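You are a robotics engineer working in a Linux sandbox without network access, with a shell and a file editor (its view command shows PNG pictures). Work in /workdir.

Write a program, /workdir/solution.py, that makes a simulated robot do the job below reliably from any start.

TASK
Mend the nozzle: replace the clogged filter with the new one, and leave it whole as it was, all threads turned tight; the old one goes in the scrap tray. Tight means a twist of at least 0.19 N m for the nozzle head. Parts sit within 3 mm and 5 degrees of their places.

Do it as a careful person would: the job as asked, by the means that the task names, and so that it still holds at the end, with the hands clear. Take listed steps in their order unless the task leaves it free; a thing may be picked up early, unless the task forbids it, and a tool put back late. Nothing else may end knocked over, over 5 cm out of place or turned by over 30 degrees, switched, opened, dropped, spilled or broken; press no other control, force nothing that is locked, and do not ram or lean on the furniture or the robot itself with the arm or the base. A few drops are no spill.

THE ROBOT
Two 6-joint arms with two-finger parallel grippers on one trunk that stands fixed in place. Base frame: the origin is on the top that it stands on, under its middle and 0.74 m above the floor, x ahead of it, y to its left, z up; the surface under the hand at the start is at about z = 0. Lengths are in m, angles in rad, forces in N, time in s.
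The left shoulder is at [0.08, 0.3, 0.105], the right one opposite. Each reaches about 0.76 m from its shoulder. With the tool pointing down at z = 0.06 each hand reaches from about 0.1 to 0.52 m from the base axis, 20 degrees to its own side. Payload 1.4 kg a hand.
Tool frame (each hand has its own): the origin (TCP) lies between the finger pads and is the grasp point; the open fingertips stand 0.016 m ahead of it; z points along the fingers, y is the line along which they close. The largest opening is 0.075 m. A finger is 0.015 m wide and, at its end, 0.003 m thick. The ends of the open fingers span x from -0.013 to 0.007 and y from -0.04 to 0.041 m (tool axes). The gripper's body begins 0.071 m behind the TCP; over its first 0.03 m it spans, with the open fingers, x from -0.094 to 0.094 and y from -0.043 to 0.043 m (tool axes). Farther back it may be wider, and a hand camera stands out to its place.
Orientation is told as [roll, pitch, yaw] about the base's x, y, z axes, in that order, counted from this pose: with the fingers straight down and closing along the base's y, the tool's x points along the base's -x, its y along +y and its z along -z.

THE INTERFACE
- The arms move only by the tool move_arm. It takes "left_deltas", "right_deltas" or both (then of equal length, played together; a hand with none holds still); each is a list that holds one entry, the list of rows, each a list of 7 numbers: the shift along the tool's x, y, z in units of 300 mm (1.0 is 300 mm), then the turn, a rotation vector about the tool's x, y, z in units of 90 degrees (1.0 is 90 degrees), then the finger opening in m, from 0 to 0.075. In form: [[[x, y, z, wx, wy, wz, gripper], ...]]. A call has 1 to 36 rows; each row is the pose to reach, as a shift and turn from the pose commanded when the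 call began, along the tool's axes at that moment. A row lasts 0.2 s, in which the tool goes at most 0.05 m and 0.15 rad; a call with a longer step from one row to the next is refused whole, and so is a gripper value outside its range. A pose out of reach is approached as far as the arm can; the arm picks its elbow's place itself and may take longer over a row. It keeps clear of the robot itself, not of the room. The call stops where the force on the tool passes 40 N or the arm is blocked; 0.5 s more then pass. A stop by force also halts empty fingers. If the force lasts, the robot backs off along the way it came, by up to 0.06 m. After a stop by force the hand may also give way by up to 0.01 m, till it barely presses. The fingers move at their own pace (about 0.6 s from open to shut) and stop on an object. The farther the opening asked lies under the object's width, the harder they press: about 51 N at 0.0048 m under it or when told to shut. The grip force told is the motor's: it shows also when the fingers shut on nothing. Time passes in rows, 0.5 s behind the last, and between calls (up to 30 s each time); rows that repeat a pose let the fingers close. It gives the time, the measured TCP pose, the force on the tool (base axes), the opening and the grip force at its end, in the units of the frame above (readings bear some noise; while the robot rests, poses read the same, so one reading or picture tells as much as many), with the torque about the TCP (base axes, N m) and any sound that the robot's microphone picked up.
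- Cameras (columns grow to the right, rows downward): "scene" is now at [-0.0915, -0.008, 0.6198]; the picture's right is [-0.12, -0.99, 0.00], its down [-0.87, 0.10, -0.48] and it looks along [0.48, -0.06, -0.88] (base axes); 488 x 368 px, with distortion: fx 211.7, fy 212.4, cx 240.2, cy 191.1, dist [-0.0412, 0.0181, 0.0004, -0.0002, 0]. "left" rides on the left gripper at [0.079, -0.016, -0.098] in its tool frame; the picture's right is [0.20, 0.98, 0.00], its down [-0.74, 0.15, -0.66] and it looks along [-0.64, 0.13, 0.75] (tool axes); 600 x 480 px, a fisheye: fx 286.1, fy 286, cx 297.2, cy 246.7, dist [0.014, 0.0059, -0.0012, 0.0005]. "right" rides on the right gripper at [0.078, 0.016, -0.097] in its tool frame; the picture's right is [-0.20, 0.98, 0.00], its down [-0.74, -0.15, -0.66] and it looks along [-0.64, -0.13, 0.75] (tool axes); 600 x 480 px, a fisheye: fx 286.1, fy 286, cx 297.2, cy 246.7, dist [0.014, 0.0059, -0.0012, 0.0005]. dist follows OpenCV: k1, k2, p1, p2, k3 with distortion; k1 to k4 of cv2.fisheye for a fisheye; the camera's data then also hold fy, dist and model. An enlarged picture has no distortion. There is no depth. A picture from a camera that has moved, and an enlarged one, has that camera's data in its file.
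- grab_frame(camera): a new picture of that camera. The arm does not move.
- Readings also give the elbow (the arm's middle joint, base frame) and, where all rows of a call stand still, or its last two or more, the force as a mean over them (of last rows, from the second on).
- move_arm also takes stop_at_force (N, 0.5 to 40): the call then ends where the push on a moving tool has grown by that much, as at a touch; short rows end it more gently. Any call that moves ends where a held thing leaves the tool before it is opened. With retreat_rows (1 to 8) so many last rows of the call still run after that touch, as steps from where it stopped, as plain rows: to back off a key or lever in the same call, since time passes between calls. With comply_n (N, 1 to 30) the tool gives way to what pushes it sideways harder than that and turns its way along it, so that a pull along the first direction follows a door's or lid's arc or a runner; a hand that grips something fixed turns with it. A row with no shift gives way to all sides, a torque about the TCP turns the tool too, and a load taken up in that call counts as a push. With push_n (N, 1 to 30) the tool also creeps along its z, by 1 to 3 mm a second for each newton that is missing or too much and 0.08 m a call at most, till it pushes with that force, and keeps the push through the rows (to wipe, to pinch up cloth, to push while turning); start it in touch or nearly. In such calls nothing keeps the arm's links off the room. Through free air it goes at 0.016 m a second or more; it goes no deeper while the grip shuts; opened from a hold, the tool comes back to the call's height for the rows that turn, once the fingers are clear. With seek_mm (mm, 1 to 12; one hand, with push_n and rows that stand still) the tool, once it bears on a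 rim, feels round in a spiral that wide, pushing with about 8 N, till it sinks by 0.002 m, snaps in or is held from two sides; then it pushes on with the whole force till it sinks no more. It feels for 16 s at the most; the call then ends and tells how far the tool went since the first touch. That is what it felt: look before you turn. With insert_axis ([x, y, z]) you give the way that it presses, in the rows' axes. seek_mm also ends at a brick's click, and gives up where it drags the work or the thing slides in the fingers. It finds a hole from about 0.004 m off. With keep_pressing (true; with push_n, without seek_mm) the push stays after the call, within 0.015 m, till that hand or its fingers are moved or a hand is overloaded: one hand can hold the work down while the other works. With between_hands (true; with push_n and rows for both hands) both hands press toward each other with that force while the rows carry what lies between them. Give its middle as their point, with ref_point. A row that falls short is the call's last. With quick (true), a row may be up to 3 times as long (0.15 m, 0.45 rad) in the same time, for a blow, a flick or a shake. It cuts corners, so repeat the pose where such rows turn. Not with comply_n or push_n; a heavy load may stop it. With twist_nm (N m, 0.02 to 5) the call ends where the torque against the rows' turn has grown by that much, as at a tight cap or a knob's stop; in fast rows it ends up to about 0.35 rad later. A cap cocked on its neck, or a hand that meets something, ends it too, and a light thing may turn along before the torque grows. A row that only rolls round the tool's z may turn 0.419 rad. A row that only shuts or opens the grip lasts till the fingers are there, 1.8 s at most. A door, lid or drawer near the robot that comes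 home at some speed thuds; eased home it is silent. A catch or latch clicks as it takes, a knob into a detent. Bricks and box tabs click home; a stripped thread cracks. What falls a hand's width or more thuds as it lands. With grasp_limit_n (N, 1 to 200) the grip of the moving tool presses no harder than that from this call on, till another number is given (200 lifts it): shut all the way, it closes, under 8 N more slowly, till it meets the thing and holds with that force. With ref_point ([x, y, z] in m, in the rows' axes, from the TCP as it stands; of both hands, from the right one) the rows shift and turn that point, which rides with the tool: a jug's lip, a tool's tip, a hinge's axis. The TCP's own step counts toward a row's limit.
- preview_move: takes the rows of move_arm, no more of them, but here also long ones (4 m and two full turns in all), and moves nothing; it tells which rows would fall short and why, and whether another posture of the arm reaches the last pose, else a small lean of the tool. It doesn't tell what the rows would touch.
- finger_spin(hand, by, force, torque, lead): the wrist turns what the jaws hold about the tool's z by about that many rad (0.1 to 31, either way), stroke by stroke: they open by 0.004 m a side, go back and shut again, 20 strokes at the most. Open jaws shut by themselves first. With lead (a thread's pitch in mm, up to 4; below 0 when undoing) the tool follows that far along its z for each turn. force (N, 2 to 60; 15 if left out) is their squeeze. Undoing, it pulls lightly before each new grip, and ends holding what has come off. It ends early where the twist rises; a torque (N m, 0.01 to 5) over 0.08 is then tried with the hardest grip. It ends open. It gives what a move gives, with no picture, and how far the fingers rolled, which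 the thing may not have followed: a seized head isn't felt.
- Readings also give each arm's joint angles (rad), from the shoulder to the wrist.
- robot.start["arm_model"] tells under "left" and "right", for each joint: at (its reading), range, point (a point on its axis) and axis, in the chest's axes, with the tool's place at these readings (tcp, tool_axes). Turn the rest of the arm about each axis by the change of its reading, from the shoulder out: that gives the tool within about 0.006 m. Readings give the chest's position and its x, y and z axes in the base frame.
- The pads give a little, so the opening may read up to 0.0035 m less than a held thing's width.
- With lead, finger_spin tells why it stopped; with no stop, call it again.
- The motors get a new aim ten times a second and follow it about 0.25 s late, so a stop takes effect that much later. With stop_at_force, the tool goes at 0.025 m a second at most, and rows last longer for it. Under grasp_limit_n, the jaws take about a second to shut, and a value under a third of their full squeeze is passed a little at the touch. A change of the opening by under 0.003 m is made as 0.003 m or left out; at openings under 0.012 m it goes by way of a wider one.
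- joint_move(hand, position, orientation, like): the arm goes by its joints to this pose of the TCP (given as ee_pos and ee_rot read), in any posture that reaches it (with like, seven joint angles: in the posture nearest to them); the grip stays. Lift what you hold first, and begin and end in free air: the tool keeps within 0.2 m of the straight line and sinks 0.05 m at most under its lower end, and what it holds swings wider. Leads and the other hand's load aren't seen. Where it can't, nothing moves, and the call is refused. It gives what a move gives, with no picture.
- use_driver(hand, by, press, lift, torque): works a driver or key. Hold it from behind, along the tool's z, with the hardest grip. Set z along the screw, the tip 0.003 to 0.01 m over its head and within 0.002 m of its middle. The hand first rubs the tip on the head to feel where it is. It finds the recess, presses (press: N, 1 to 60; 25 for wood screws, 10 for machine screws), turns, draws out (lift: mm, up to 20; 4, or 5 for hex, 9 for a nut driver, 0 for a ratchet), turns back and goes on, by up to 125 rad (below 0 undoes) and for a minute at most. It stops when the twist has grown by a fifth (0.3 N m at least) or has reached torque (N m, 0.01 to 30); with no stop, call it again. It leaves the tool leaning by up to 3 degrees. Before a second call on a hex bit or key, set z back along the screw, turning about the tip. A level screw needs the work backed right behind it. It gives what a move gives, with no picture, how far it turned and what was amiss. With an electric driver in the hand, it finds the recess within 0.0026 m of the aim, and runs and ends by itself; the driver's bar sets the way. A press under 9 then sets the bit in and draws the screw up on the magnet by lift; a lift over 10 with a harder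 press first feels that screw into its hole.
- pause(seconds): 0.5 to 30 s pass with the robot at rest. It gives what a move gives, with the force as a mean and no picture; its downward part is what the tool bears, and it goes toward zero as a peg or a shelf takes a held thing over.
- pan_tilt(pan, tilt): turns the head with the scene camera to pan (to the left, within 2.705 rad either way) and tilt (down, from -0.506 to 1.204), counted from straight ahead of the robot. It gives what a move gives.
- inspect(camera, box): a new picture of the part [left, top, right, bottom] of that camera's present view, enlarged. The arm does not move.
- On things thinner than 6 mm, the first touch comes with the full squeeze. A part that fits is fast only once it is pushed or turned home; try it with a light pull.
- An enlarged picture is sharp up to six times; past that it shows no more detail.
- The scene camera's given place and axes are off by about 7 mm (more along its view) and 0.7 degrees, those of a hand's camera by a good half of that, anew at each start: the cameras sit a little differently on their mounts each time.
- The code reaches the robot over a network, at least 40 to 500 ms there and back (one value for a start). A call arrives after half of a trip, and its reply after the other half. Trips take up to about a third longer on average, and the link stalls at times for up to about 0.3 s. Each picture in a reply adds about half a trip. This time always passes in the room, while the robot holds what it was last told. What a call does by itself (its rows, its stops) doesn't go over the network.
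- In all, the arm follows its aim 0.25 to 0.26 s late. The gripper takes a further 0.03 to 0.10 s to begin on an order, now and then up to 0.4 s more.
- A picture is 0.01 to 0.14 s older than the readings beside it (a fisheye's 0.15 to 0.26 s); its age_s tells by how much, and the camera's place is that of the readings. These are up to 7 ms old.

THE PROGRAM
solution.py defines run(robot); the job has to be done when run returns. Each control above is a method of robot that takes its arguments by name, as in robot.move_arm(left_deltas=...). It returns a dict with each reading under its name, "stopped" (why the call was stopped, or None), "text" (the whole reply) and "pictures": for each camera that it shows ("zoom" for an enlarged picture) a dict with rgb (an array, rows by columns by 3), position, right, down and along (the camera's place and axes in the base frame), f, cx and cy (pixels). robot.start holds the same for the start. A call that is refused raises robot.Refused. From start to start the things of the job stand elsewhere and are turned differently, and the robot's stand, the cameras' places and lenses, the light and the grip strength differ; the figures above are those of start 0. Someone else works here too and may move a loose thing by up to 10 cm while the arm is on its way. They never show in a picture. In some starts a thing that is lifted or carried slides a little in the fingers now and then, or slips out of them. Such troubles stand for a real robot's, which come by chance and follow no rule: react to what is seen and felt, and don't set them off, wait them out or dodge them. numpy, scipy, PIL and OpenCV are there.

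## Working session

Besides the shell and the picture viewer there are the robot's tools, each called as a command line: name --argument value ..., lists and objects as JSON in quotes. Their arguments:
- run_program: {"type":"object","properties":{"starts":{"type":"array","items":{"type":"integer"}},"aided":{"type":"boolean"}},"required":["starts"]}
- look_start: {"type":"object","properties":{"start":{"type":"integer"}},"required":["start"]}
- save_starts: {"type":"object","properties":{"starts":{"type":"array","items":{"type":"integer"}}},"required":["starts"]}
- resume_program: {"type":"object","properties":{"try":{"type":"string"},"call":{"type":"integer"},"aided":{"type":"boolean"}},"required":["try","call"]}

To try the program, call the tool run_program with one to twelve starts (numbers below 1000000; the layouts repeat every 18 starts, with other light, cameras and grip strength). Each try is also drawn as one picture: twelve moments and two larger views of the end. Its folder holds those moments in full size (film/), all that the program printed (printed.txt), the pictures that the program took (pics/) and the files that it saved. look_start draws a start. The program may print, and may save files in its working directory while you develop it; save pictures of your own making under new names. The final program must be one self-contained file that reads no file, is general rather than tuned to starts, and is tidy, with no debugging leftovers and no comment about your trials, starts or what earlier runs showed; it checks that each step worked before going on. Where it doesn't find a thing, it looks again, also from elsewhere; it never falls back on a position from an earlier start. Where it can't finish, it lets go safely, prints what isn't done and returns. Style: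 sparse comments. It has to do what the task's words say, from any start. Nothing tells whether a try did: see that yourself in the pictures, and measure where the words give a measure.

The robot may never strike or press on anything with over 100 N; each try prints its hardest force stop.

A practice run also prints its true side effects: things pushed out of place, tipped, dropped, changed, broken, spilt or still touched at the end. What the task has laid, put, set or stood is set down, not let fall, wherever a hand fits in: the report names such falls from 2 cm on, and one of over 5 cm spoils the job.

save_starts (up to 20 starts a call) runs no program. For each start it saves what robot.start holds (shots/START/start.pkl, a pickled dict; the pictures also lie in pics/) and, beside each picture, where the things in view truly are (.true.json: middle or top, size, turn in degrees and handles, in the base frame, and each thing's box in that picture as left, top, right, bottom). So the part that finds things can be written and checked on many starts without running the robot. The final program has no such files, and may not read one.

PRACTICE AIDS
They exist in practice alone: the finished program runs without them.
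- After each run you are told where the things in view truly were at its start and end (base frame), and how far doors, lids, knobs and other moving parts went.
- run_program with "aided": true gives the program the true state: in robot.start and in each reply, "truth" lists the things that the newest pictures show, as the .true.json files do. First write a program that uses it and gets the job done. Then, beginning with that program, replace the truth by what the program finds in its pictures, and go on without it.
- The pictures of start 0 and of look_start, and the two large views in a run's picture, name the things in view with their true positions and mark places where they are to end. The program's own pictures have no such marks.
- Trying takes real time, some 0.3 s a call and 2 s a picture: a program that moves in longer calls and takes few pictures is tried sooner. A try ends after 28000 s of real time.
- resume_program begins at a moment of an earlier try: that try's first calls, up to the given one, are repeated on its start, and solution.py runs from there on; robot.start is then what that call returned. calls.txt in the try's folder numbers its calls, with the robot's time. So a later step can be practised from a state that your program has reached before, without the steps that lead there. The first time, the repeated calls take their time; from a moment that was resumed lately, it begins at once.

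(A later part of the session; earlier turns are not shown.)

View /workdir/m1.png

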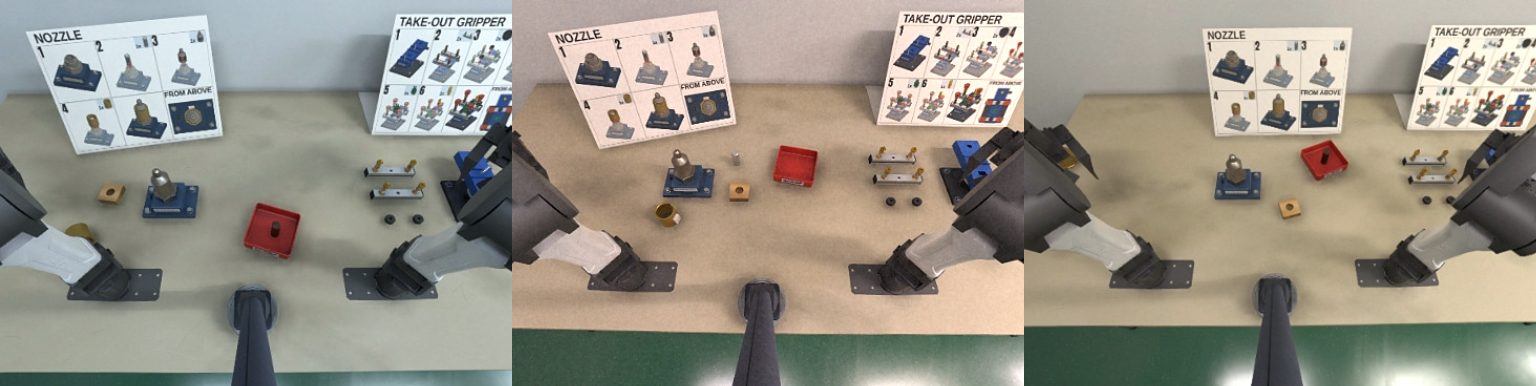

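```bash
cd /workdir; wc -l src/*; cat src/f_finder.py
```

```text
  103 src/a_geometry.py
   89 src/b_models.py
  182 src/c_vision.py
  226 src/d_arm.py
  302 src/e_bench.py
  240 src/f_finder.py
  233 src/g_handler.py
  205 src/h_job.py
 1580 total


CELL = .001
CORNER, CELLS = np.array([.62, .7, 0]), (1400, 660)  # the far left corner of the table's plan, and its size
LOW = .019  # height taken for clutter


def grown(mask, cells):
    return cv2.dilate(mask.astype(np.uint8), np.ones((2 * cells + 1,) * 2)) > 0


def distinct(thing, ranked):
    """The three best of these (worth, place) that lie apart."""
    found = []
    for _, T in sorted(ranked, key=lambda item: -item[0]):
        if all(norm(thing.middle(T) - thing.middle(S)) > .03 for S in found):
            found.append(T)
    return found[:3]


class Plan(View):
    """Pictures from one spot, laid out on the table as if they were taken straight down."""

    def __init__(self, views, bare):
        total, weight = 0, 1e-6
        for view in views:
            lens = np.c_[np.eye(3, 2) * view.f, (*view.centre, 1)] @ view.camera[:3, :3].T
            warp = lens @ np.c_[(0, -CELL, 0), (-CELL, 0, 0), CORNER - view.camera[:3, 3]]
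            inset = np.minimum.outer(*(np.minimum(np.arange(n), np.arange(n)[::-1]) for n in view.rgb.shape[:2]))
            part, rgb = (cv2.warpPerspective(image, warp, CELLS, flags=cv2.INTER_CUBIC | cv2.WARP_INVERSE_MAP)
                         for image in (inset.clip(0, 40).astype(np.uint8), view.rgb))
            part = part[..., None].astype(np.float32)
            total, weight = total + part * rgb, weight + part
        eye = views[0].camera[:3, 3]
        cy, cx = (CORNER - eye)[:2] / CELL
        super().__init__(dict(rgb=(total / weight + .5).astype(np.uint8), f=eye[2] / CELL, cx=cx, cy=cy, position=eye,
                              right=(0, -1, 0), down=(-1, 0, 0), along=(0, 0, -1)), masks=views[0].masks)
        self.corner = CORNER
        self.focus = self.shown = (weight[..., 0] > .5) & ~self.cover(self.masks)
        bare = self.cover([box((.06, .34), (-.24, .24), (0,))]) if bare is None else bare
        colour = cv2.GaussianBlur(self.image, (0, 0), 1.2) + 1
        self.colour = colour / np.median(colour[bare & self.shown], axis=0)
        self.taken = self.shown & (norm(self.colour / self.colour.mean(2, keepdims=True) - 1, axis=2) > .06)
        self.red = self.colour[..., 0] > 2.2 * self.colour[..., 1]
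        shade, free = self.colour.mean(2), self.shown & ~grown(self.taken, 3)
        total, weight = (cv2.GaussianBlur((values * free).astype(np.float32), (0, 0), 10) for values in (shade, 1))
        self.marked = free & (abs(shade * weight - total) > .1 * total)

    def shift(self, drift):
        self.camera, self.corner = moved(self.camera, drift), self.corner + drift

    def spots(self, mask, step):
        """Points of the table, so many cells apart, where a mask holds."""
        return self.corner - CELL * step * np.argwhere(mask[::step, ::step, None])

    def slopes(self, blur):
        return [slope * self.focus[..., None] for slope in super().slopes(blur)]


class Finder(Bench):
    """Finds the things, and free places, on the table."""

    def __init__(self, robot):
        super().__init__(robot)
        self.bare = None
        self.drift = np.zeros(3)
        self.first = self.plan = None

    def survey(self):
        """The table as the head camera shows it, with the arms drawn back."""
        for arm in self.arms:
            self.rest(arm)
        if self.first is None:
            self.robot.pan_tilt(pan=0., tilt=1.05)
        whole, views = View(self.robot.grab_frame(camera='scene')['pictures']['scene']), []
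        for xs in ((-.03, .17), (.14, .37), (.34, .62)):
            for y in (-.56, -.28, 0, .28, .56):
                uv = np.clip(whole.pixels(box(xs, (y - .15, y + .15), (0,))), 0, whole.size)
                reply = self.robot.inspect(camera='scene', box=np.r_[uv.min(0), uv.max(0)].astype(int).tolist())
                views.append(View(reply['pictures']['zoom'], masks=self.left.solids() + self.right.solids()))
        self.plan = Plan(views, self.bare)
        self.plan.shift(self.drift)
        self.first = self.first or self.plan
        self.bare = ~self.plan.taken
        self.chart()
        return self.plan

    def plans(self):
        """Views of the table: from the head, then from the hands, which see behind things, then from the head again."""
        yield self.plan
        for arm, bearings in ((self.left, (-.7, -.15, -1.25, .4, 1.)), (self.right, (.9, .2, -.5))):
            for bearing in bearings:
                with suppress(Trouble):
                    self.bring_in(arm)
                    self.overlook(arm, arm.base + .34 * toward(bearing))
                    yield Plan([arm.look(apply(arm.tool, (0, 0, .1)), 1.)], self.bare)
        yield self.survey()

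    def unexplained(self, plan):
        """What the plan shows besides the known things: by its tint, the large patches of that, and by its shading."""
        unknown = ~grown(plan.cover([solid for thing in self.standing() for solid in thing.solids()]), 8)
        taken = plan.taken & unknown
        return taken, grown(~grown(~grown(taken, 5), 40), 45) & taken, plan.marked & unknown

    def chart(self):
        """Take what is unexplained for low clutter, and what is large and far off for a board that leans back."""
        plan = self.plan
        taken, large, _ = self.unexplained(plan)
        low = plan.spots(taken, 4) + LOW * UP
        uv = np.clip(plan.pixels(low), 0, plan.size - 1).astype(int)
        board = large & plan.cover([box((.3, 1), (-1, 1), (0,))])
        depths = CELL * np.cumsum(board[::-4, ::4], axis=0)[::-1][board[::4, ::4]]
        self.clutter = np.vstack([low[plan.taken[uv[:, 1], uv[:, 0]]], plan.spots(board, 4) + np.outer(LOW + 6 * depths, UP)])

    def novelties(self, plan, part):
        """Where a lost part may be: on what was not there at first, or where it was last."""
        taken, large, marked = self.unexplained(plan)
        changed = norm(self.plan.colour - self.first.colour, axis=2) > .2
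        same = ~changed & ~grown(self.plan.cover(part.solids(part.last)), 10)
        if plan is self.plan:
            column = plan.cover([apply(self.nozzle, hull([(.033, .04), (.033, .14)]))])
            strange = (taken | marked) & ~same | changed & plan.cover(self.fixture.solids()) & ~column
        else:
            strange = (taken & ~large | marked) & ~grown(same & self.unexplained(self.plan)[0], 12)
        strange |= plan.cover([apply(self.tray.place, box((-.047, .047), (-.047, .047), (.03,)))]) & ~plan.red
        others = [solid for other in self.parts if other.place is not None for solid in other.solids()]
        return strange & ~grown(plan.cover(others), 8)

    def candidates(self, plan, thing):
        """Likely places of a thing, best first: by its outline round what is strange, then the largest strange patches."""
        strange, large, marked = self.unexplained(plan)
        small = thing in self.parts
        lost = small and thing.last is not None
        if small:
            strange = self.novelties(plan, thing) if lost else (strange | marked) & ~large
        strange = grown(~grown(~(strange & plan.shown), 1), 1)
        plan.focus = plan.shown & (grown(strange, 5) | ~plan.taken)
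        eye, spots = plan.camera[:3, 3], plan.spots(grown(strange, 50), 60)

        def over(spot, T):
            return moved(T, spot + (eye - spot) * (1, 1, 0) * thing.middle(T)[2] / eye[2])

        ranked = []
        for attitudes in (thing.attitudes[:1], thing.attitudes[1:]) if small else (thing.attitudes,):
            guesses = [over(spot, T) for spot in spots for T in attitudes]
            effort = (2., 40) if small else (4., 6)
            for T, quality in plan.locate(thing.model, guesses, .032, .004, np.minimum(thing.sway, .03), *effort) if guesses else ():
                body = plan.cover(thing.solids(T))
                within, beside = share(strange, body), share(strange, grown(body, 8) & ~grown(body, 2))
                worth = quality + min(within, .3) - 2 * beside - .5 * norm(thing.middle(T) - (.28, .05, 0))
                if quality > .35 + .1 * small and within > .08 and worth > .25 + .2 * small:
                    ranked.append((worth, T))
        found = distinct(thing, ranked)
        if lost:
            _, _, sizes, centres = cv2.connectedComponentsWithStats(grown(strange, 3).astype(np.uint8))
            found += distinct(thing, [(area, over(plan.corner - CELL * np.r_[v, u, 0], thing.lying))
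                                      for area, (u, v) in zip(sizes[:, 4], centres) if 400 < area < 9000])
        return found

    def find_at_nozzle(self, part, turn):
        """Look for a part that has fallen on the nozzle, square or cocked."""
        if part in self.filters and self.stack:
            return False
        self.bring_in(self.left)
        self.overlook(self.left, self.nozzle[:3, 3], turn)
        turns = [turn for turn in grid(1., .25) if norm(turn) < 1.05]
        heights = np.arange(part.seat + part.height / 2, self.top() + part.height / 2, .014)
        guesses = [self.nozzle @ pose(z * UP, turn) @ pose(-part.height / 2 * UP) for z in heights for turn in turns]
        return self.see(self.left, part, guesses, .025, doubt=True)

    def take_bearings(self, T):
        """Check a likely place of the nozzle with the left hand's camera, and bring both cameras to agree on it."""
        self.set_nozzle(T)
        self.chart()
        self.bring_in(self.left)
        if not self.calibrate_joints(self.left, .012):
            self.fixture.place = None
            return False
        self.drift = self.nozzle[:3, 3] - T[:3, 3]
        self.plan.shift(self.drift)
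        return True

    def look_closer(self, thing, T):
        """Check a likely place with a hand's camera."""
        if thing is self.fixture:
            return self.take_bearings(levelled(T))
        middle = thing.middle(T)
        arm = self.left if norm(middle - self.left.base) < .56 or middle[1] > 0 else self.right
        self.bring_in(arm)
        if thing is self.tray:
            guesses = [spun(levelled(T), turn) for turn in (0, -.15, .15)]
        else:
            guesses = [moved(S, (*(middle - thing.middle(S))[:2], rise)) for S in thing.attitudes for rise in (.001, .013)]
        for turn in (0, 1.3 * np.sign(wrap(arm.bearing(self.nozzle[:3, 3]) - arm.bearing(middle)))):
            self.overlook(arm, middle, turn)
            if self.see(arm, thing, guesses, .03, doubt=True):
                return True
        return False

    def looks(self, thing):
        """The close looks to take for a thing, each as a method and its arguments, the likeliest first."""
        lost = thing in self.parts and thing.last is not None
        if self.plan is None or thing.last is not None or thing.misses:
            self.survey()
        if lost and share(self.plan.red, self.plan.cover(self.tray.solids())) < .6:
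            self.find(self.tray)
        for plan in self.plans():
            tried = []
            for T in self.candidates(plan, thing):
                if all(norm(thing.middle(T) - thing.middle(S)) > .02 for S in tried):
                    tried.append(T)
                    yield self.look_closer, thing, T
            if lost and plan is self.plan:
                yield from ((self.find_at_nozzle, thing, turn) for turn in (0, -1.4, 1.4))

    def find(self, thing):
        self.forget(thing)
        for look, *arguments in self.looks(thing):
            with suppress(Trouble):
                if look(*arguments):
                    thing.misses = 0
                    self.chart()
                    return
        thing.misses += 1
        raise Trouble(f'the {thing.name} is nowhere to be seen')

    def free_spots(self, part, arm, user):
        """Spots on the table where an arm can set a part down in reach of its next user, the best first."""
        spots = self.plan.spots(~grown(~self.plan.shown, 25), 10)
        others = [apply(thing.place, thing.points) for thing in self.standing() if thing is not part]
        free = KDTree(np.vstack([self.clutter] + others)[:, :2]).query(spots[:, :2])[0] - part.radius
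        cost = norm(spots - self.nozzle[:3, 3] - (-.05, .1, 0), axis=1) + 6 * np.maximum(.06 - free, 0) + 9 * (free < .015)
        cost += 3 * np.maximum(.22 - spots[:, 0], 0)
        for base in (arm.base, user.base):
            cost += 4 * np.maximum(abs(norm(spots - base, axis=1) - .3) - .06, 0)
        best = []
        for _ in range(6):
            best.append(spots[cost.argmin()])
            cost[norm(spots - best[-1], axis=1) < .05] = np.inf
        return best
```

```bash
cd /workdir; cat src/g_handler.py
```

```text
STEEP_LEANS = (.7, .8, .9, .97, 1.22, 1.57, 1.9, 2.2)
LEEWAYS = [(.028, .005, .07), (.012, .005, .07), (.009, .0025, 0)]  # for the opening, from things and from the mast
NUDGES = .0012 * np.array([(0, 0, 0), (0, 0, 0), (1, 0, 0), (-1, 0, 0), (0, 1, 0), (0, -1, 0)])


def above_table(hand):
    """How far a hand's points could sink safely; the place of its body is less certain than that of its fingers."""
    return min(hand[:, 2].min() - .002, hand[-len(WRIST_POINTS):, 2].min() - .013)


class Handler(Finder):
    """Takes parts up and puts them down. A hold is a part's pose in the tool frame."""

    def grasps(self, part, place):
        """Groups of places, as the part's symmetry allows them, each with a hold; the most natural group first."""
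        leans, first = part.leans + STEEP_LEANS, part.waists[0][0] * UP
        if tilt(place) < .9:
            spins, yaws = ([0.], AROUND[abs(np.sin(AROUND)) < .6]) if part is self.band else (AROUND, [0.])
            return [[(spun(place, spin), inv(grasp_pose(first, yaw, lean))) for spin in spins for yaw in yaws] for lean in leans]
        ends = [place] + [place @ swung(part.height / 2 * UP, (np.pi, 0, 0))] * (part is not self.head)
        sides = [grasp_pose((min(part.radius - .015, 0), 0, z), 0, lean) for z, _ in part.waists
                 for lean in leans if lean > (.5 if z == first[2] else 1.2)]
        by_ends = grasp_pose((-abs(part.radius - .015), 0, part.height / 2), 0, np.pi / 2) @ swung(PAD, np.pi / 2 * UP)
        variants = [[(0, 0)], [(-.2, 0), (.2, 0)], [(-.45, 0), (.45, 0)], [(0, -.004), (0, .004)]]
        return [[(spun(T, heading(-T[2]) + roll), inv(grasp @ swung(PAD, turn * UP) @ pose((0, aside, 0))))
                 for T in ends for turn in (0, np.pi) for roll, aside in variant]
                for variant in variants for grasp in sides + [by_ends] * (part is not self.head)]

    def places(self, part, arm, user, upright):
        """Groups of poses on free spots for an arm to set a part down in; if lying, such that its next user can stand it up."""
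        spots, hand = self.free_spots(part, arm, user), arm.bulk(WIDE)
        if upright:
            return [[T @ stance for T in arm.fan(pose(spot))] for stance in (pose(), part.tipped) for spot in spots]

        def handy(T):
            holds = [option for group in self.grasps(part, T)[:len(STEEP_LEANS)] for option in group
                     if above_table(apply(part.tipped @ inv(option[1]), hand)) > 0]
            return self.easiest(user, part, [holds], leeways=LEEWAYS[:1])

        return [list(filter(handy, [pose(spot, yaw * UP) @ part.lying for yaw in AROUND[::2]])) for spot in spots]

    def rise(self, part, place):
        """How far a part has to go straight up from a place to be free."""
        return max(self.top(part) + .006 - place[2, 3], .02) if self.over_nozzle(part.middle(place)) else .02

    def easiest(self, arm, part, groups, serves=lambda held: True, leeways=LEEWAYS):
        """The easiest place and hold of the first group in which the hand has room, and its opening there; or None."""
        obstacles = self.obstacles(arm, part)

        def effort(place, held):
            T = place @ inv(held)
            hand = apply(T, points)
            if above_table(hand) < min(part.lowest(place), .004) or norm(hand[:, :2], axis=1).min() < berth:
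                return np.inf
            q = arm.solve(T)
            if q is None or arm.solve(moved(T, self.rise(part, place) * UP)) is None or any(norm(q - r) < .3 for r in arm.shunned):
                return np.inf
            spare = room(obstacles, hand)
            return abs(q[5]) + 60 * (.03 - spare) + 3 * abs(T[2, 1]) if spare > least else np.inf

        for margin, least, berth in leeways:
            for group in filter(None, groups):
                opening = min(part.breadth(group[0][1]) + margin, WIDE)
                points = arm.bulk(opening)
                efforts = [effort(*option) for option in group]
                place, held = group[np.argmin(efforts)]
                if min(efforts) < np.inf and serves(held):
                    return place, held, opening
        return None

    def landing(self, arm, part, held, goals):
        return self.easiest(arm, part, [[(place, held) for place in group] for group in goals])

    def hover(self, arm, part, T):
        """The tool's pose raised till its fingers are clear of a part."""
        top = max(apply(part.place, part.points)[:, 2].max(), self.top() * self.over_nozzle(part.middle()))
        return arm.lifted(T, top + .035 - T[2, 3])

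    def approach(self, arm, part, goals=None):
        """Bring the open fingers round a part, so that it can go to one of the goals; False if this arm cannot."""
        if arm is self.right and self.over_nozzle(part.middle()):
            return False
        blind = False
        for _ in range(6):
            choice = self.easiest(arm, part, self.grasps(part, part.place), lambda held: not goals or self.landing(arm, part, held, goals))
            if not choice:
                return False
            expected, held, opening = choice
            part.place, lying = expected, bool(tilt(expected) > .9)
            self.bring_in(arm)
            self.travel(arm, self.hover(arm, part, expected @ inv(held)))
            arm.open(opening)
            if not (blind or self.see(arm, part, [expected], .03, doubt=lying)):
                self.overlook(arm, part.middle())
                self.confirm(arm, part, .03)
                blind = lying
                continue
            change = gap(expected, part.place)
            if norm(change[:3]) < .012 and norm(change[3:]) < .12:
                arm.settle(self.hover(arm, part, part.place @ inv(held)), .003)
                arm.straight(moved(part.place @ inv(held), .005 * UP))
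                if norm(gap(arm.tool, arm.target)[:3]) > .013 or not (self.see(arm, part, [part.place], .01, doubt=lying) or lying):
                    break
                if arm.settle(part.place @ inv(held), .0012):
                    return True
        self.forget(part)
        raise Trouble(f'the hand does not get round the {part.name}')

    def grip(self, arm, part, force=35):
        arm.shut(force)
        if not -.004 < arm.width - part.breadth(inv(arm.tool) @ part.place) < (.008 if part is self.band else .002):
            self.forget(part)
            raise Trouble(f'the fingers missed the {part.name}')

    def pull(self, arm, part):
        """Pull lightly on what is gripped, and lift it free if it comes."""
        start, tool = arm.target, arm.tool
        arm.straight(moved(start, (.02 if part is self.head else .028) * UP))
        if part in self.stack and arm.tool[2, 3] - tool[2, 3] < .01:
            arm.straight(start)
            return False
        held = inv(tool) @ part.place
        arm.load, arm.held = part, moved(held, part.middle(held) * (0, -1, 0))
        self.forget(part)
        self.lift(arm)
        return True

    def lift(self, arm):
        place = arm.tool @ arm.held
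        arm.straight(arm.lifted(arm.tool, self.rise(arm.load, place) + .008))
        self.see_load(arm)

    def carry(self, arm, goals):
        """Bring the load over the easiest goal; gives that goal and the opening for letting go there."""
        part = arm.load
        self.bring_in(arm)
        for _ in range(4):
            choice = self.landing(arm, part, arm.held, goals)
            if not choice:
                break
            place, held, opening = choice
            self.travel(arm, arm.lifted(place @ inv(held), self.rise(part, place) + .02))
            self.see_load(arm)
            if norm(gap(held, arm.held)[3:]) < .1:
                return place, opening
        raise Trouble(f'the {part.name} cannot be brought to its place as it is held')

    def release(self, arm, part, opening):
        if arm.load:
            self.note(part, arm.tool @ arm.held)
        arm.open(opening)
        arm.straight(self.hover(arm, part, arm.tool))
        self.confirm(arm, part, .012)

    def set_down(self, arm, goals):
        place, opening = self.carry(arm, goals)
        T = place @ inv(arm.held)
        arm.settle(moved(T, .016 * UP), .003)
        if arm.lower(T) > .005:
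            arm.lower(T, .013)
        self.release(arm, arm.load, opening)

    def line_up(self, arm, local, within):
        """Bring the load to a pose in the nozzle's frame, by sight of both."""
        for _ in range(4):
            free = arm.settle(self.nozzle @ local @ inv(arm.held), .7 * within)
            self.see_nozzle(arm)
            self.see_load(arm)
            miss = gap(arm.tool @ arm.held, self.nozzle @ local)
            if not free or norm(miss[:2]) < within and abs(miss[2]) < .003 and norm(miss[3:5]) < .03:
                return

    def insert(self, arm, goals):
        """Lower the load into or over what is in the nozzle, till it bears on its seat."""
        part = arm.load
        place, opening = self.carry(arm, goals)
        seat = inv(self.nozzle) @ place
        for nudge in NUDGES:
            for height, within in ((self.top() + .005, .0025), (part.gate, .0009)):
                self.line_up(arm, moved(seat, (height - seat[2, 3]) * UP + nudge), within)
            if arm.lower(self.nozzle @ moved(seat, nudge) @ inv(arm.held), .007) < .003:
                self.release(arm, part, opening)
                return
            self.lift(arm)
        raise Trouble(f'the {part.name} does not go home')

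    def pushes(self, arm, part):
        """Ways for the shut fingers to push a part over the table, as (merit, start, shift)."""
        obstacles, points, body = self.obstacles(arm, part), arm.bulk(SHUT), apply(part.place, part.points)
        for way in map(toward, AROUND[::2]):
            spares = [room(obstacles, body + run * way) for run in (0, .015, .03)]
            start = part.middle() + (((body - part.middle()) @ way).min() - .01) * way
            for _ in range(60 * (min(spares) > min(spares[0], .005) - .001 and not self.over_tray(start))):
                height = body[:, 2].min() + self.random.uniform(.5, 1.7) * part.radius + .008
                T = moved(grasp_pose((*start[:2], height), self.random.uniform(-np.pi, np.pi)), 0, self.random.normal(0, .3, 3))
                path = [moved(T, shift) for shift in (0, .04 * way, .02 * way, .04 * UP)]
                if all(min(room(obstacles, apply(S, points)), above_table(apply(S, points))) > .004 and arm.solve(S) is not None for S in path):
                    yield spares[-1] - height / 2 - abs(norm(start - arm.base) - .3) / 10, T, .04 * way

    def shove(self, part):
        """Push a part that no hand can get round to where it has more room."""
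        options = [(*push, arm) for arm in self.arms if not self.over_nozzle(part.middle()) for push in self.pushes(arm, part)]
        if options:
            _, T, shift, arm = max(options, key=lambda option: option[0])
            self.bring_in(arm)
            self.travel(arm, self.hover(arm, part, T))
            before = part.middle()
            self.confirm(arm, part, .012)
            T = moved(T, (part.middle() - before) * (1, 1, 0))
            arm.open(SHUT)
            if arm.settle(T, .002):
                arm.straight(moved(T, shift), .005)

    def let_go(self, arm):
        """Lower a load where it is till it bears, and open the fingers."""
        if arm.load:
            arm.lower(moved(arm.tool, -apply(arm.tool, arm.bulk())[:, 2].min() * UP))
            arm.open(WIDE)

    def withdraw(self):
        """Set down what a hand still holds, upright, lying or else just as it is held, and raise the hands."""
        for arm in self.arms:
            if arm.load:
                self.lift(arm)
                goals = [group for upright in (True, False) for group in self.places(arm.load, arm, arm, upright)]
                low = (.005 - apply(grasp_pose((0, 0, 0), 0), arm.bulk())[:, 2].min()) * UP
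                goals += [[grasp_pose(spot + low, yaw) @ arm.held for yaw in AROUND] for spot in self.free_spots(arm.load, arm, arm)]
                self.set_down(arm, goals)
            arm.open(arm.opening or arm.width + .02)
            if arm.tool[2, 3] < .15:
                arm.straight(arm.lifted(arm.tool, .17 - arm.tool[2, 3]))
```

```bash
cd /workdir; cat src/h_job.py; cat dev/tail.py dev/state.py
```

```text
STROKE = 1.75  # half the wrist's turn in one stroke
TIGHT = .29  # twist beyond that of free running, with a margin for the joints' friction


class Job(Handler):
    """Works out from the state of the bench what is to be done next, and does it."""

    def __init__(self, robot):
        super().__init__(robot)
        self.terminal = None  # which way the band's terminal pointed at first, in the nozzle's frame
        self.threaded, self.tight, self.aligned = True, False, False

    def round_head(self, start, end, rise=0.):
        """Joint angles that turn the left hand about the nozzle's axis."""
        bearing = self.left.bearing(self.nozzle[:3, 3]) - heading(self.nozzle[:3, 0])
        height = self.head.seat + self.head.play + self.head.waists[0][0] - .002
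        return [self.left.reach(self.nozzle @ grasp_pose((height + done * rise) * UP, bearing + start + done * (end - start)))
                for done in np.linspace(0, 1, int(abs(end - start) / .125) + 2)]

    def regrip(self, angle, force=200):
        """Open the fingers round the head, turn the hand to this angle and grip it there."""
        arm = self.left
        arm.open(.058)
        arm.follow(self.round_head(wrap(heading(arm.target[:3, 1]) - np.pi / 2 - arm.bearing(self.nozzle[:3, 3])), angle))
        arm.settle(arm.target, .002)
        self.grip(arm, self.head, force)

    def unscrew(self):
        arm, head = self.left, self.head
        self.tight = False
        for stroke in range(16):
            self.regrip(-STROKE)
            arm.follow(self.round_head(-STROKE, STROKE, .001))
            self.threaded = self.threaded and stroke < 3
            head.place = self.nozzle @ pose((head.seat + head.play) * UP, (heading(arm.tool[:3, 1]) - np.pi / 2) * UP)
            if not self.threaded and self.pull(arm, head):
                return True
        return False

    def screw_in(self):
        """Turn the head in strokes; wherever it resists, go on in small steps till the twist is well over what is asked."""
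        arm, running = self.left, [.1]
        self.threaded = True
        for stroke in range(24):
            self.regrip(STROKE, 36 if stroke < 16 else 200)
            twists = [0.]
            for angle in STROKE - np.arange(1, 16) * .06:
                arm.follow(self.round_head(angle, angle)[-1:])
                twists.append(arm.twist - np.median(running))
                if np.mean(twists[-2:]) > TIGHT:
                    return True
                if len(twists) > 3 and np.mean(twists[-3:]) < .05:
                    break
            if not arm.follow(self.round_head(angle, -STROKE, -.004), twist_nm=.17):
                running.append(arm.twist)
        return False

    def tighten(self):
        arm, head = self.left, self.head
        if not self.approach(arm, head):
            raise Trouble('the hand has no room at the nozzle head')
        stopped = self.screw_in()
        self.release(arm, head, .068)
        self.tight = stopped and head in self.stack and (inv(self.nozzle) @ head.place)[2, 3] < head.seat + .0025
        if not self.tight:
            self.stack = [part for part in self.stack if part is not head]
            raise Trouble('the nozzle head does not screw home')

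    def take(self, arm, part, goals):
        """Take a part up so that it can go to one of the goals; False if this arm cannot."""
        part.fallen = False
        if not self.approach(arm, part, goals):
            return False
        if part is self.head and part in self.stack:
            free = self.unscrew()
        else:
            self.grip(arm, part)
            free = self.pull(arm, part)
        if not free:
            raise Trouble(f'the {part.name} does not come free')
        return True

    def park(self, part, user):
        """Stand a part on a free place for its next user; failing that, lay it so that it can be stood up."""
        for upright in (True, False):
            for arm in self.arms:
                goals = self.places(part, arm, user, upright)
                if self.take(arm, part, goals):
                    self.set_down(arm, goals)
                    return
        self.shove(part)
        self.forget(part)
        raise Trouble(f'no hand can take the {part.name}')

    def tray_places(self, arm, *inwards):
        middle = apply(self.tray.place, .004 * UP)
        fans = [arm.fan(pose(middle - inward * toward(arm.bearing(middle)))) for inward in inwards]
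        return fans + [[T @ self.old.lying for T in fan] for fan in fans]

    def scrap(self):
        for arm in self.arms:
            if self.take(arm, self.old, self.tray_places(arm, .005)):
                self.overlook(arm, self.tray.middle())
                if not self.see(arm, self.tray, [self.tray.place], .03):
                    self.find(self.tray)
                self.set_down(arm, self.tray_places(arm, .005, .018, .03))
                return
        if not self.scrapped():
            self.park(self.old, self.right)

    def scrapped(self):
        return self.old.place is not None and self.over_tray(self.old.middle()) and self.old.lowest(self.old.place) < .024

    def mount(self, part):
        arm, upright = self.left, tilt(part.place) < .3
        seat = self.nozzle @ pose((part.seat + part.play) * UP)
        goals = [arm.fan(seat)]
        if part is self.band:
            goals.insert(0, [spun(seat, self.terminal)])
            if upright and norm(part.middle() - arm.base) < .45:
                self.see_terminal(arm)
        if upright and self.take(arm, part, goals):
            self.insert(arm, goals)
        else:
            self.park(part, arm)

    def terminal_heading(self):
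        self.bring_in(self.left)
        self.see_terminal(self.left)
        return heading((inv(self.nozzle) @ self.band.place)[:3, 0])

    def note_terminal(self):
        self.terminal = self.terminal_heading()

    def align_band(self):
        """Turn the band on the nozzle till its terminal points as it did."""
        arm, band = self.left, self.band
        turn = np.clip(wrap(self.terminal - self.terminal_heading()), -1, 1)
        self.aligned = abs(turn) < .035
        if not self.aligned:
            while not self.approach(arm, band, [[spun(band.place, turn)]]):
                turn /= 2
                if abs(turn) < .03:
                    raise Trouble('the hand has no room to turn the heater band')
            self.grip(arm, band)
            held = inv(arm.tool) @ band.place
            arm.settle(spun(band.place, turn) @ inv(held), .002)
            self.note(band, arm.tool @ held)
            self.release(arm, band, WIDE)

    def next_step(self):
        """The step that is due, with its arguments; None when the job is done."""
        for thing in self.things:
            if thing.place is None and thing.misses < 2:
                return self.find, thing
            if thing.place is None and thing is not self.old:
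                return None
        if self.terminal is None:
            return self.note_terminal,
        wanted = [self.new, self.head] + [self.band] * bool(self.tight)
        stray = [part for part in self.standing()[2:] if (part.fallen or part not in self.stack) and self.over_nozzle(part.middle())]
        if stray or self.stack != wanted[:len(self.stack)]:
            part = (stray or self.stack)[-1]
            return (self.scrap,) if part is self.old else (self.park, part, self.left)
        if self.old.place is not None and (self.old.fallen or not self.scrapped()):
            return self.scrap,
        if self.stack != wanted:
            return self.mount, wanted[len(self.stack)]
        if not self.tight:
            return self.tighten,
        return None if self.aligned else (self.align_band,)

    def attempt(self, step, *arguments):
        try:
            step(*arguments)
        except (Trouble, self.robot.Refused) as trouble:
            print(f'Trouble: {trouble}.')
            return False
        return True

    def mend(self):
        troubles = 0
        for _ in range(50):
            step = self.next_step()
            if step is None or troubles > 12:
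                break
            if not self.attempt(*step):
                troubles += 1
                if not any(self.attempt(self.withdraw) for _ in range(4)):
                    break
        for arm in self.arms:
            self.attempt(self.let_go, arm)
            self.attempt(self.rest, arm)
        for done, task in ((self.scrapped(), 'the clogged filter is not in the scrap tray'),
                           (self.new in self.stack, 'the new filter is not in the nozzle'),
                           (self.tight, 'the nozzle head is not screwed tight'),
                           (self.aligned and self.band in self.stack, 'the heater band is not back as it was')):
            if not done:
                print(f'Not done: {task}.')


def run(robot):
    Job(robot).mend()


import pickle as _pk, time as _tm, traceback as _tb, sys as _sys
_LOG = []; _STEPS = []
def _stack():
    f = _sys._getframe(2); o = []
    while f and len(o) < 9:
        o.append(f.f_code.co_name); f = f.f_back
    return [x for x in o if not x.startswith(('_', '<'))]
class _Robot:
    def __init__(s, r): s._r = r; s.start = r.start; s.Refused = r.Refused; s.n = 0; s.t = 0
    def __getattr__(s, k):
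        def call(**a):
            r = getattr(s._r, k)(**a); s.n += 1; s.t = r.get('t', s.t)
            e = {x: y for x, y in r.items() if x not in ('pictures', 'text') and not x.startswith('chest')}
            e['sound'] = [l for l in r['text'].split('\n') if 'sound' in l]
            if e['sound']: print('SOUND', s.n, e['sound'][0][-60:])
            _LOG.append(dict(kind=k, n=s.n, args={x: y for x, y in a.items() if 'deltas' not in x}, reply=e, stack=_stack()))
            return r
        return call
_init, _fit = View.__init__, View.fit
def _i(s, picture, *a, **k):
    _init(s, picture, *a, **k)
    if isinstance(s, Plan): return
    s._pic = {x: y for x, y in picture.items() if x != 'rgb'}
    s._pic['jpg'] = cv2.imencode('.jpg', picture['rgb'], [1, 93, cv2.IMWRITE_JPEG_SAMPLING_FACTOR, cv2.IMWRITE_JPEG_SAMPLING_FACTOR_444])[1]
    if _LOG and _LOG[-1]['kind'] in ('inspect', 'grab_frame') and 'pic' not in _LOG[-1]: s._e = _LOG[-1]; s._e.update(pic=s._pic, camera=s.camera, masks=s.masks, fits=[])
def _f(s, model, T, *a, **k):
    r = _fit(s, model, T, *a, **k)
    if hasattr(s, '_e'): s._e['fits'].append(dict(solids=model(apply(inv(r[0]), s.camera[:3, 3])), guess=T, T=r[0], q=r[1], camera=s.camera, masks=s.masks, name=model.__qualname__, stack=_stack()))
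    return r
View.__init__, View.fit = _i, _f
_send = Arm.send
def _se(s, *a, **k):
    goal = s.aim
    try: return _send(s, *a, **k)
    finally: _LOG[-1].update(goal=s.forward(goal), tool=s.tool, held=s.held if s.load else None, load=s.load and s.load.name, side=s.side, qgoal=goal, q=s.joints, sag=s.sag, command=s.command, offsets=s.offsets)
Arm.send = _se
_attempt = Job.attempt
def _at(s, step, *a):
    n, c = s.robot.n, _tm.process_time(); name = step.__name__ + ''.join(' ' + x.name for x in a if hasattr(x, 'name'))
    places = {t.name: t.place for t in s.things}
    try:
        ok = _attempt(s, step, *a)
        if not ok: print('  at', s.robot.n, name)
        return ok
    finally: _STEPS.append(dict(name=name, n0=n, n1=s.robot.n, t=s.robot.t, cpu=_tm.process_time() - c, places=places, clutter=s.clutter.astype('f4'), stack=[p.name for p in s.stack], terminal=s.terminal))
Job.attempt = _at
_cand = Finder.candidates
def _ca(s, plan, thing):
    r = _cand(s, plan, thing); _LOG[-1].setdefault('cands', []).append((thing.name, r, plan.camera[:3, 3]))
    return r
Finder.candidates = _ca
_see = Bench.see
def _sv(s, arm, thing, guesses, span, doubt=False):
    r = _see(s, arm, thing, guesses, span, doubt); e = _LOG[-1]
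    best = sorted(e['fits'], key=lambda f: -f['q'])[:2]
    e['see'] = dict(thing=thing.name, guesses=np.array(guesses, 'f4'), span=span, doubt=doubt, ok=r, T=thing.place, proof=_PROOFS[:], nozzle=s.nozzle, tray=s.tray.place)
    if r: best = [dict(best[0], T=thing.place, q=max(_PROOFS), solids=thing.model(apply(inv(thing.place), e['camera'][:3, 3])))]
    elif _PROOFS: best = [dict(best[0], T=_BEST[0][0], q=_BEST[0][1], solids=thing.model(apply(inv(_BEST[0][0]), e['camera'][:3, 3])))]
    e['fits'] = best
    return r
Bench.see = _sv
_PROOFS = []; _BEST = []; _search, _proof = View.search, View.proof
def _sr(s, *a):
    r = _search(s, *a); _PROOFS[:] = [r[1]]; _BEST[:] = [r]; return r
def _pr(s, *a):
    r = _proof(s, *a); _PROOFS.append(r); return r
View.search, View.proof = _sr, _pr
_run = run
def run(robot):
    t = _tm.process_time(); r = _Robot(robot)
    try: _run(r)
    except Exception: print(_tb.format_exc()[-900:])
    print('calls', r.n, 'cpu', round(_tm.process_time() - t), 'MB', __import__('resource').getrusage(0).ru_maxrss >> 10)
    _pk.dump(dict(log=_LOG, steps=_STEPS, start=r.start), open('log.pkl', 'wb'))
exec(open('/workdir/dev/cands.py').read().split("def one(r)")[0])
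def I(v): return '['+' '.join(f'{x:.0f}' for x in v)+']'
def state(r,k):
    """Job as it was when step k began"""
    D=logof(r); s=D['steps'][k]; L=D['log'][:s['n0']]
    class R: start=D['start']
    J=Job(R); rd=[e['reply'] for e in L if 'left_elbow' in e['reply']][-1]
    for a in J.arms:
        a.reading=rd; m=[e for e in L if e.get('side')==a.side]; a.aim=a.command=a.joints; a.calibrated=True
        if m: a.offsets=m[-1]['offsets']; a.aim=m[-1]['qgoal']; a.load=([p for p in J.parts if p.name==m[-1]['load']]+[None])[0]; a.held=m[-1]['held']
    for t in J.things: t.place=s['places'][t.name]
    J.stack=[p for p in J.parts if p.name in D['steps'][k-1]['stack']]; J.clutter=D['steps'][k-1]['clutter']
    G=[g for g in surveys(D) if g[-1]['n']<=s['n0']]
    if G: J.first=J.plan=planof(D,J,G[-1])
    return D,J
```

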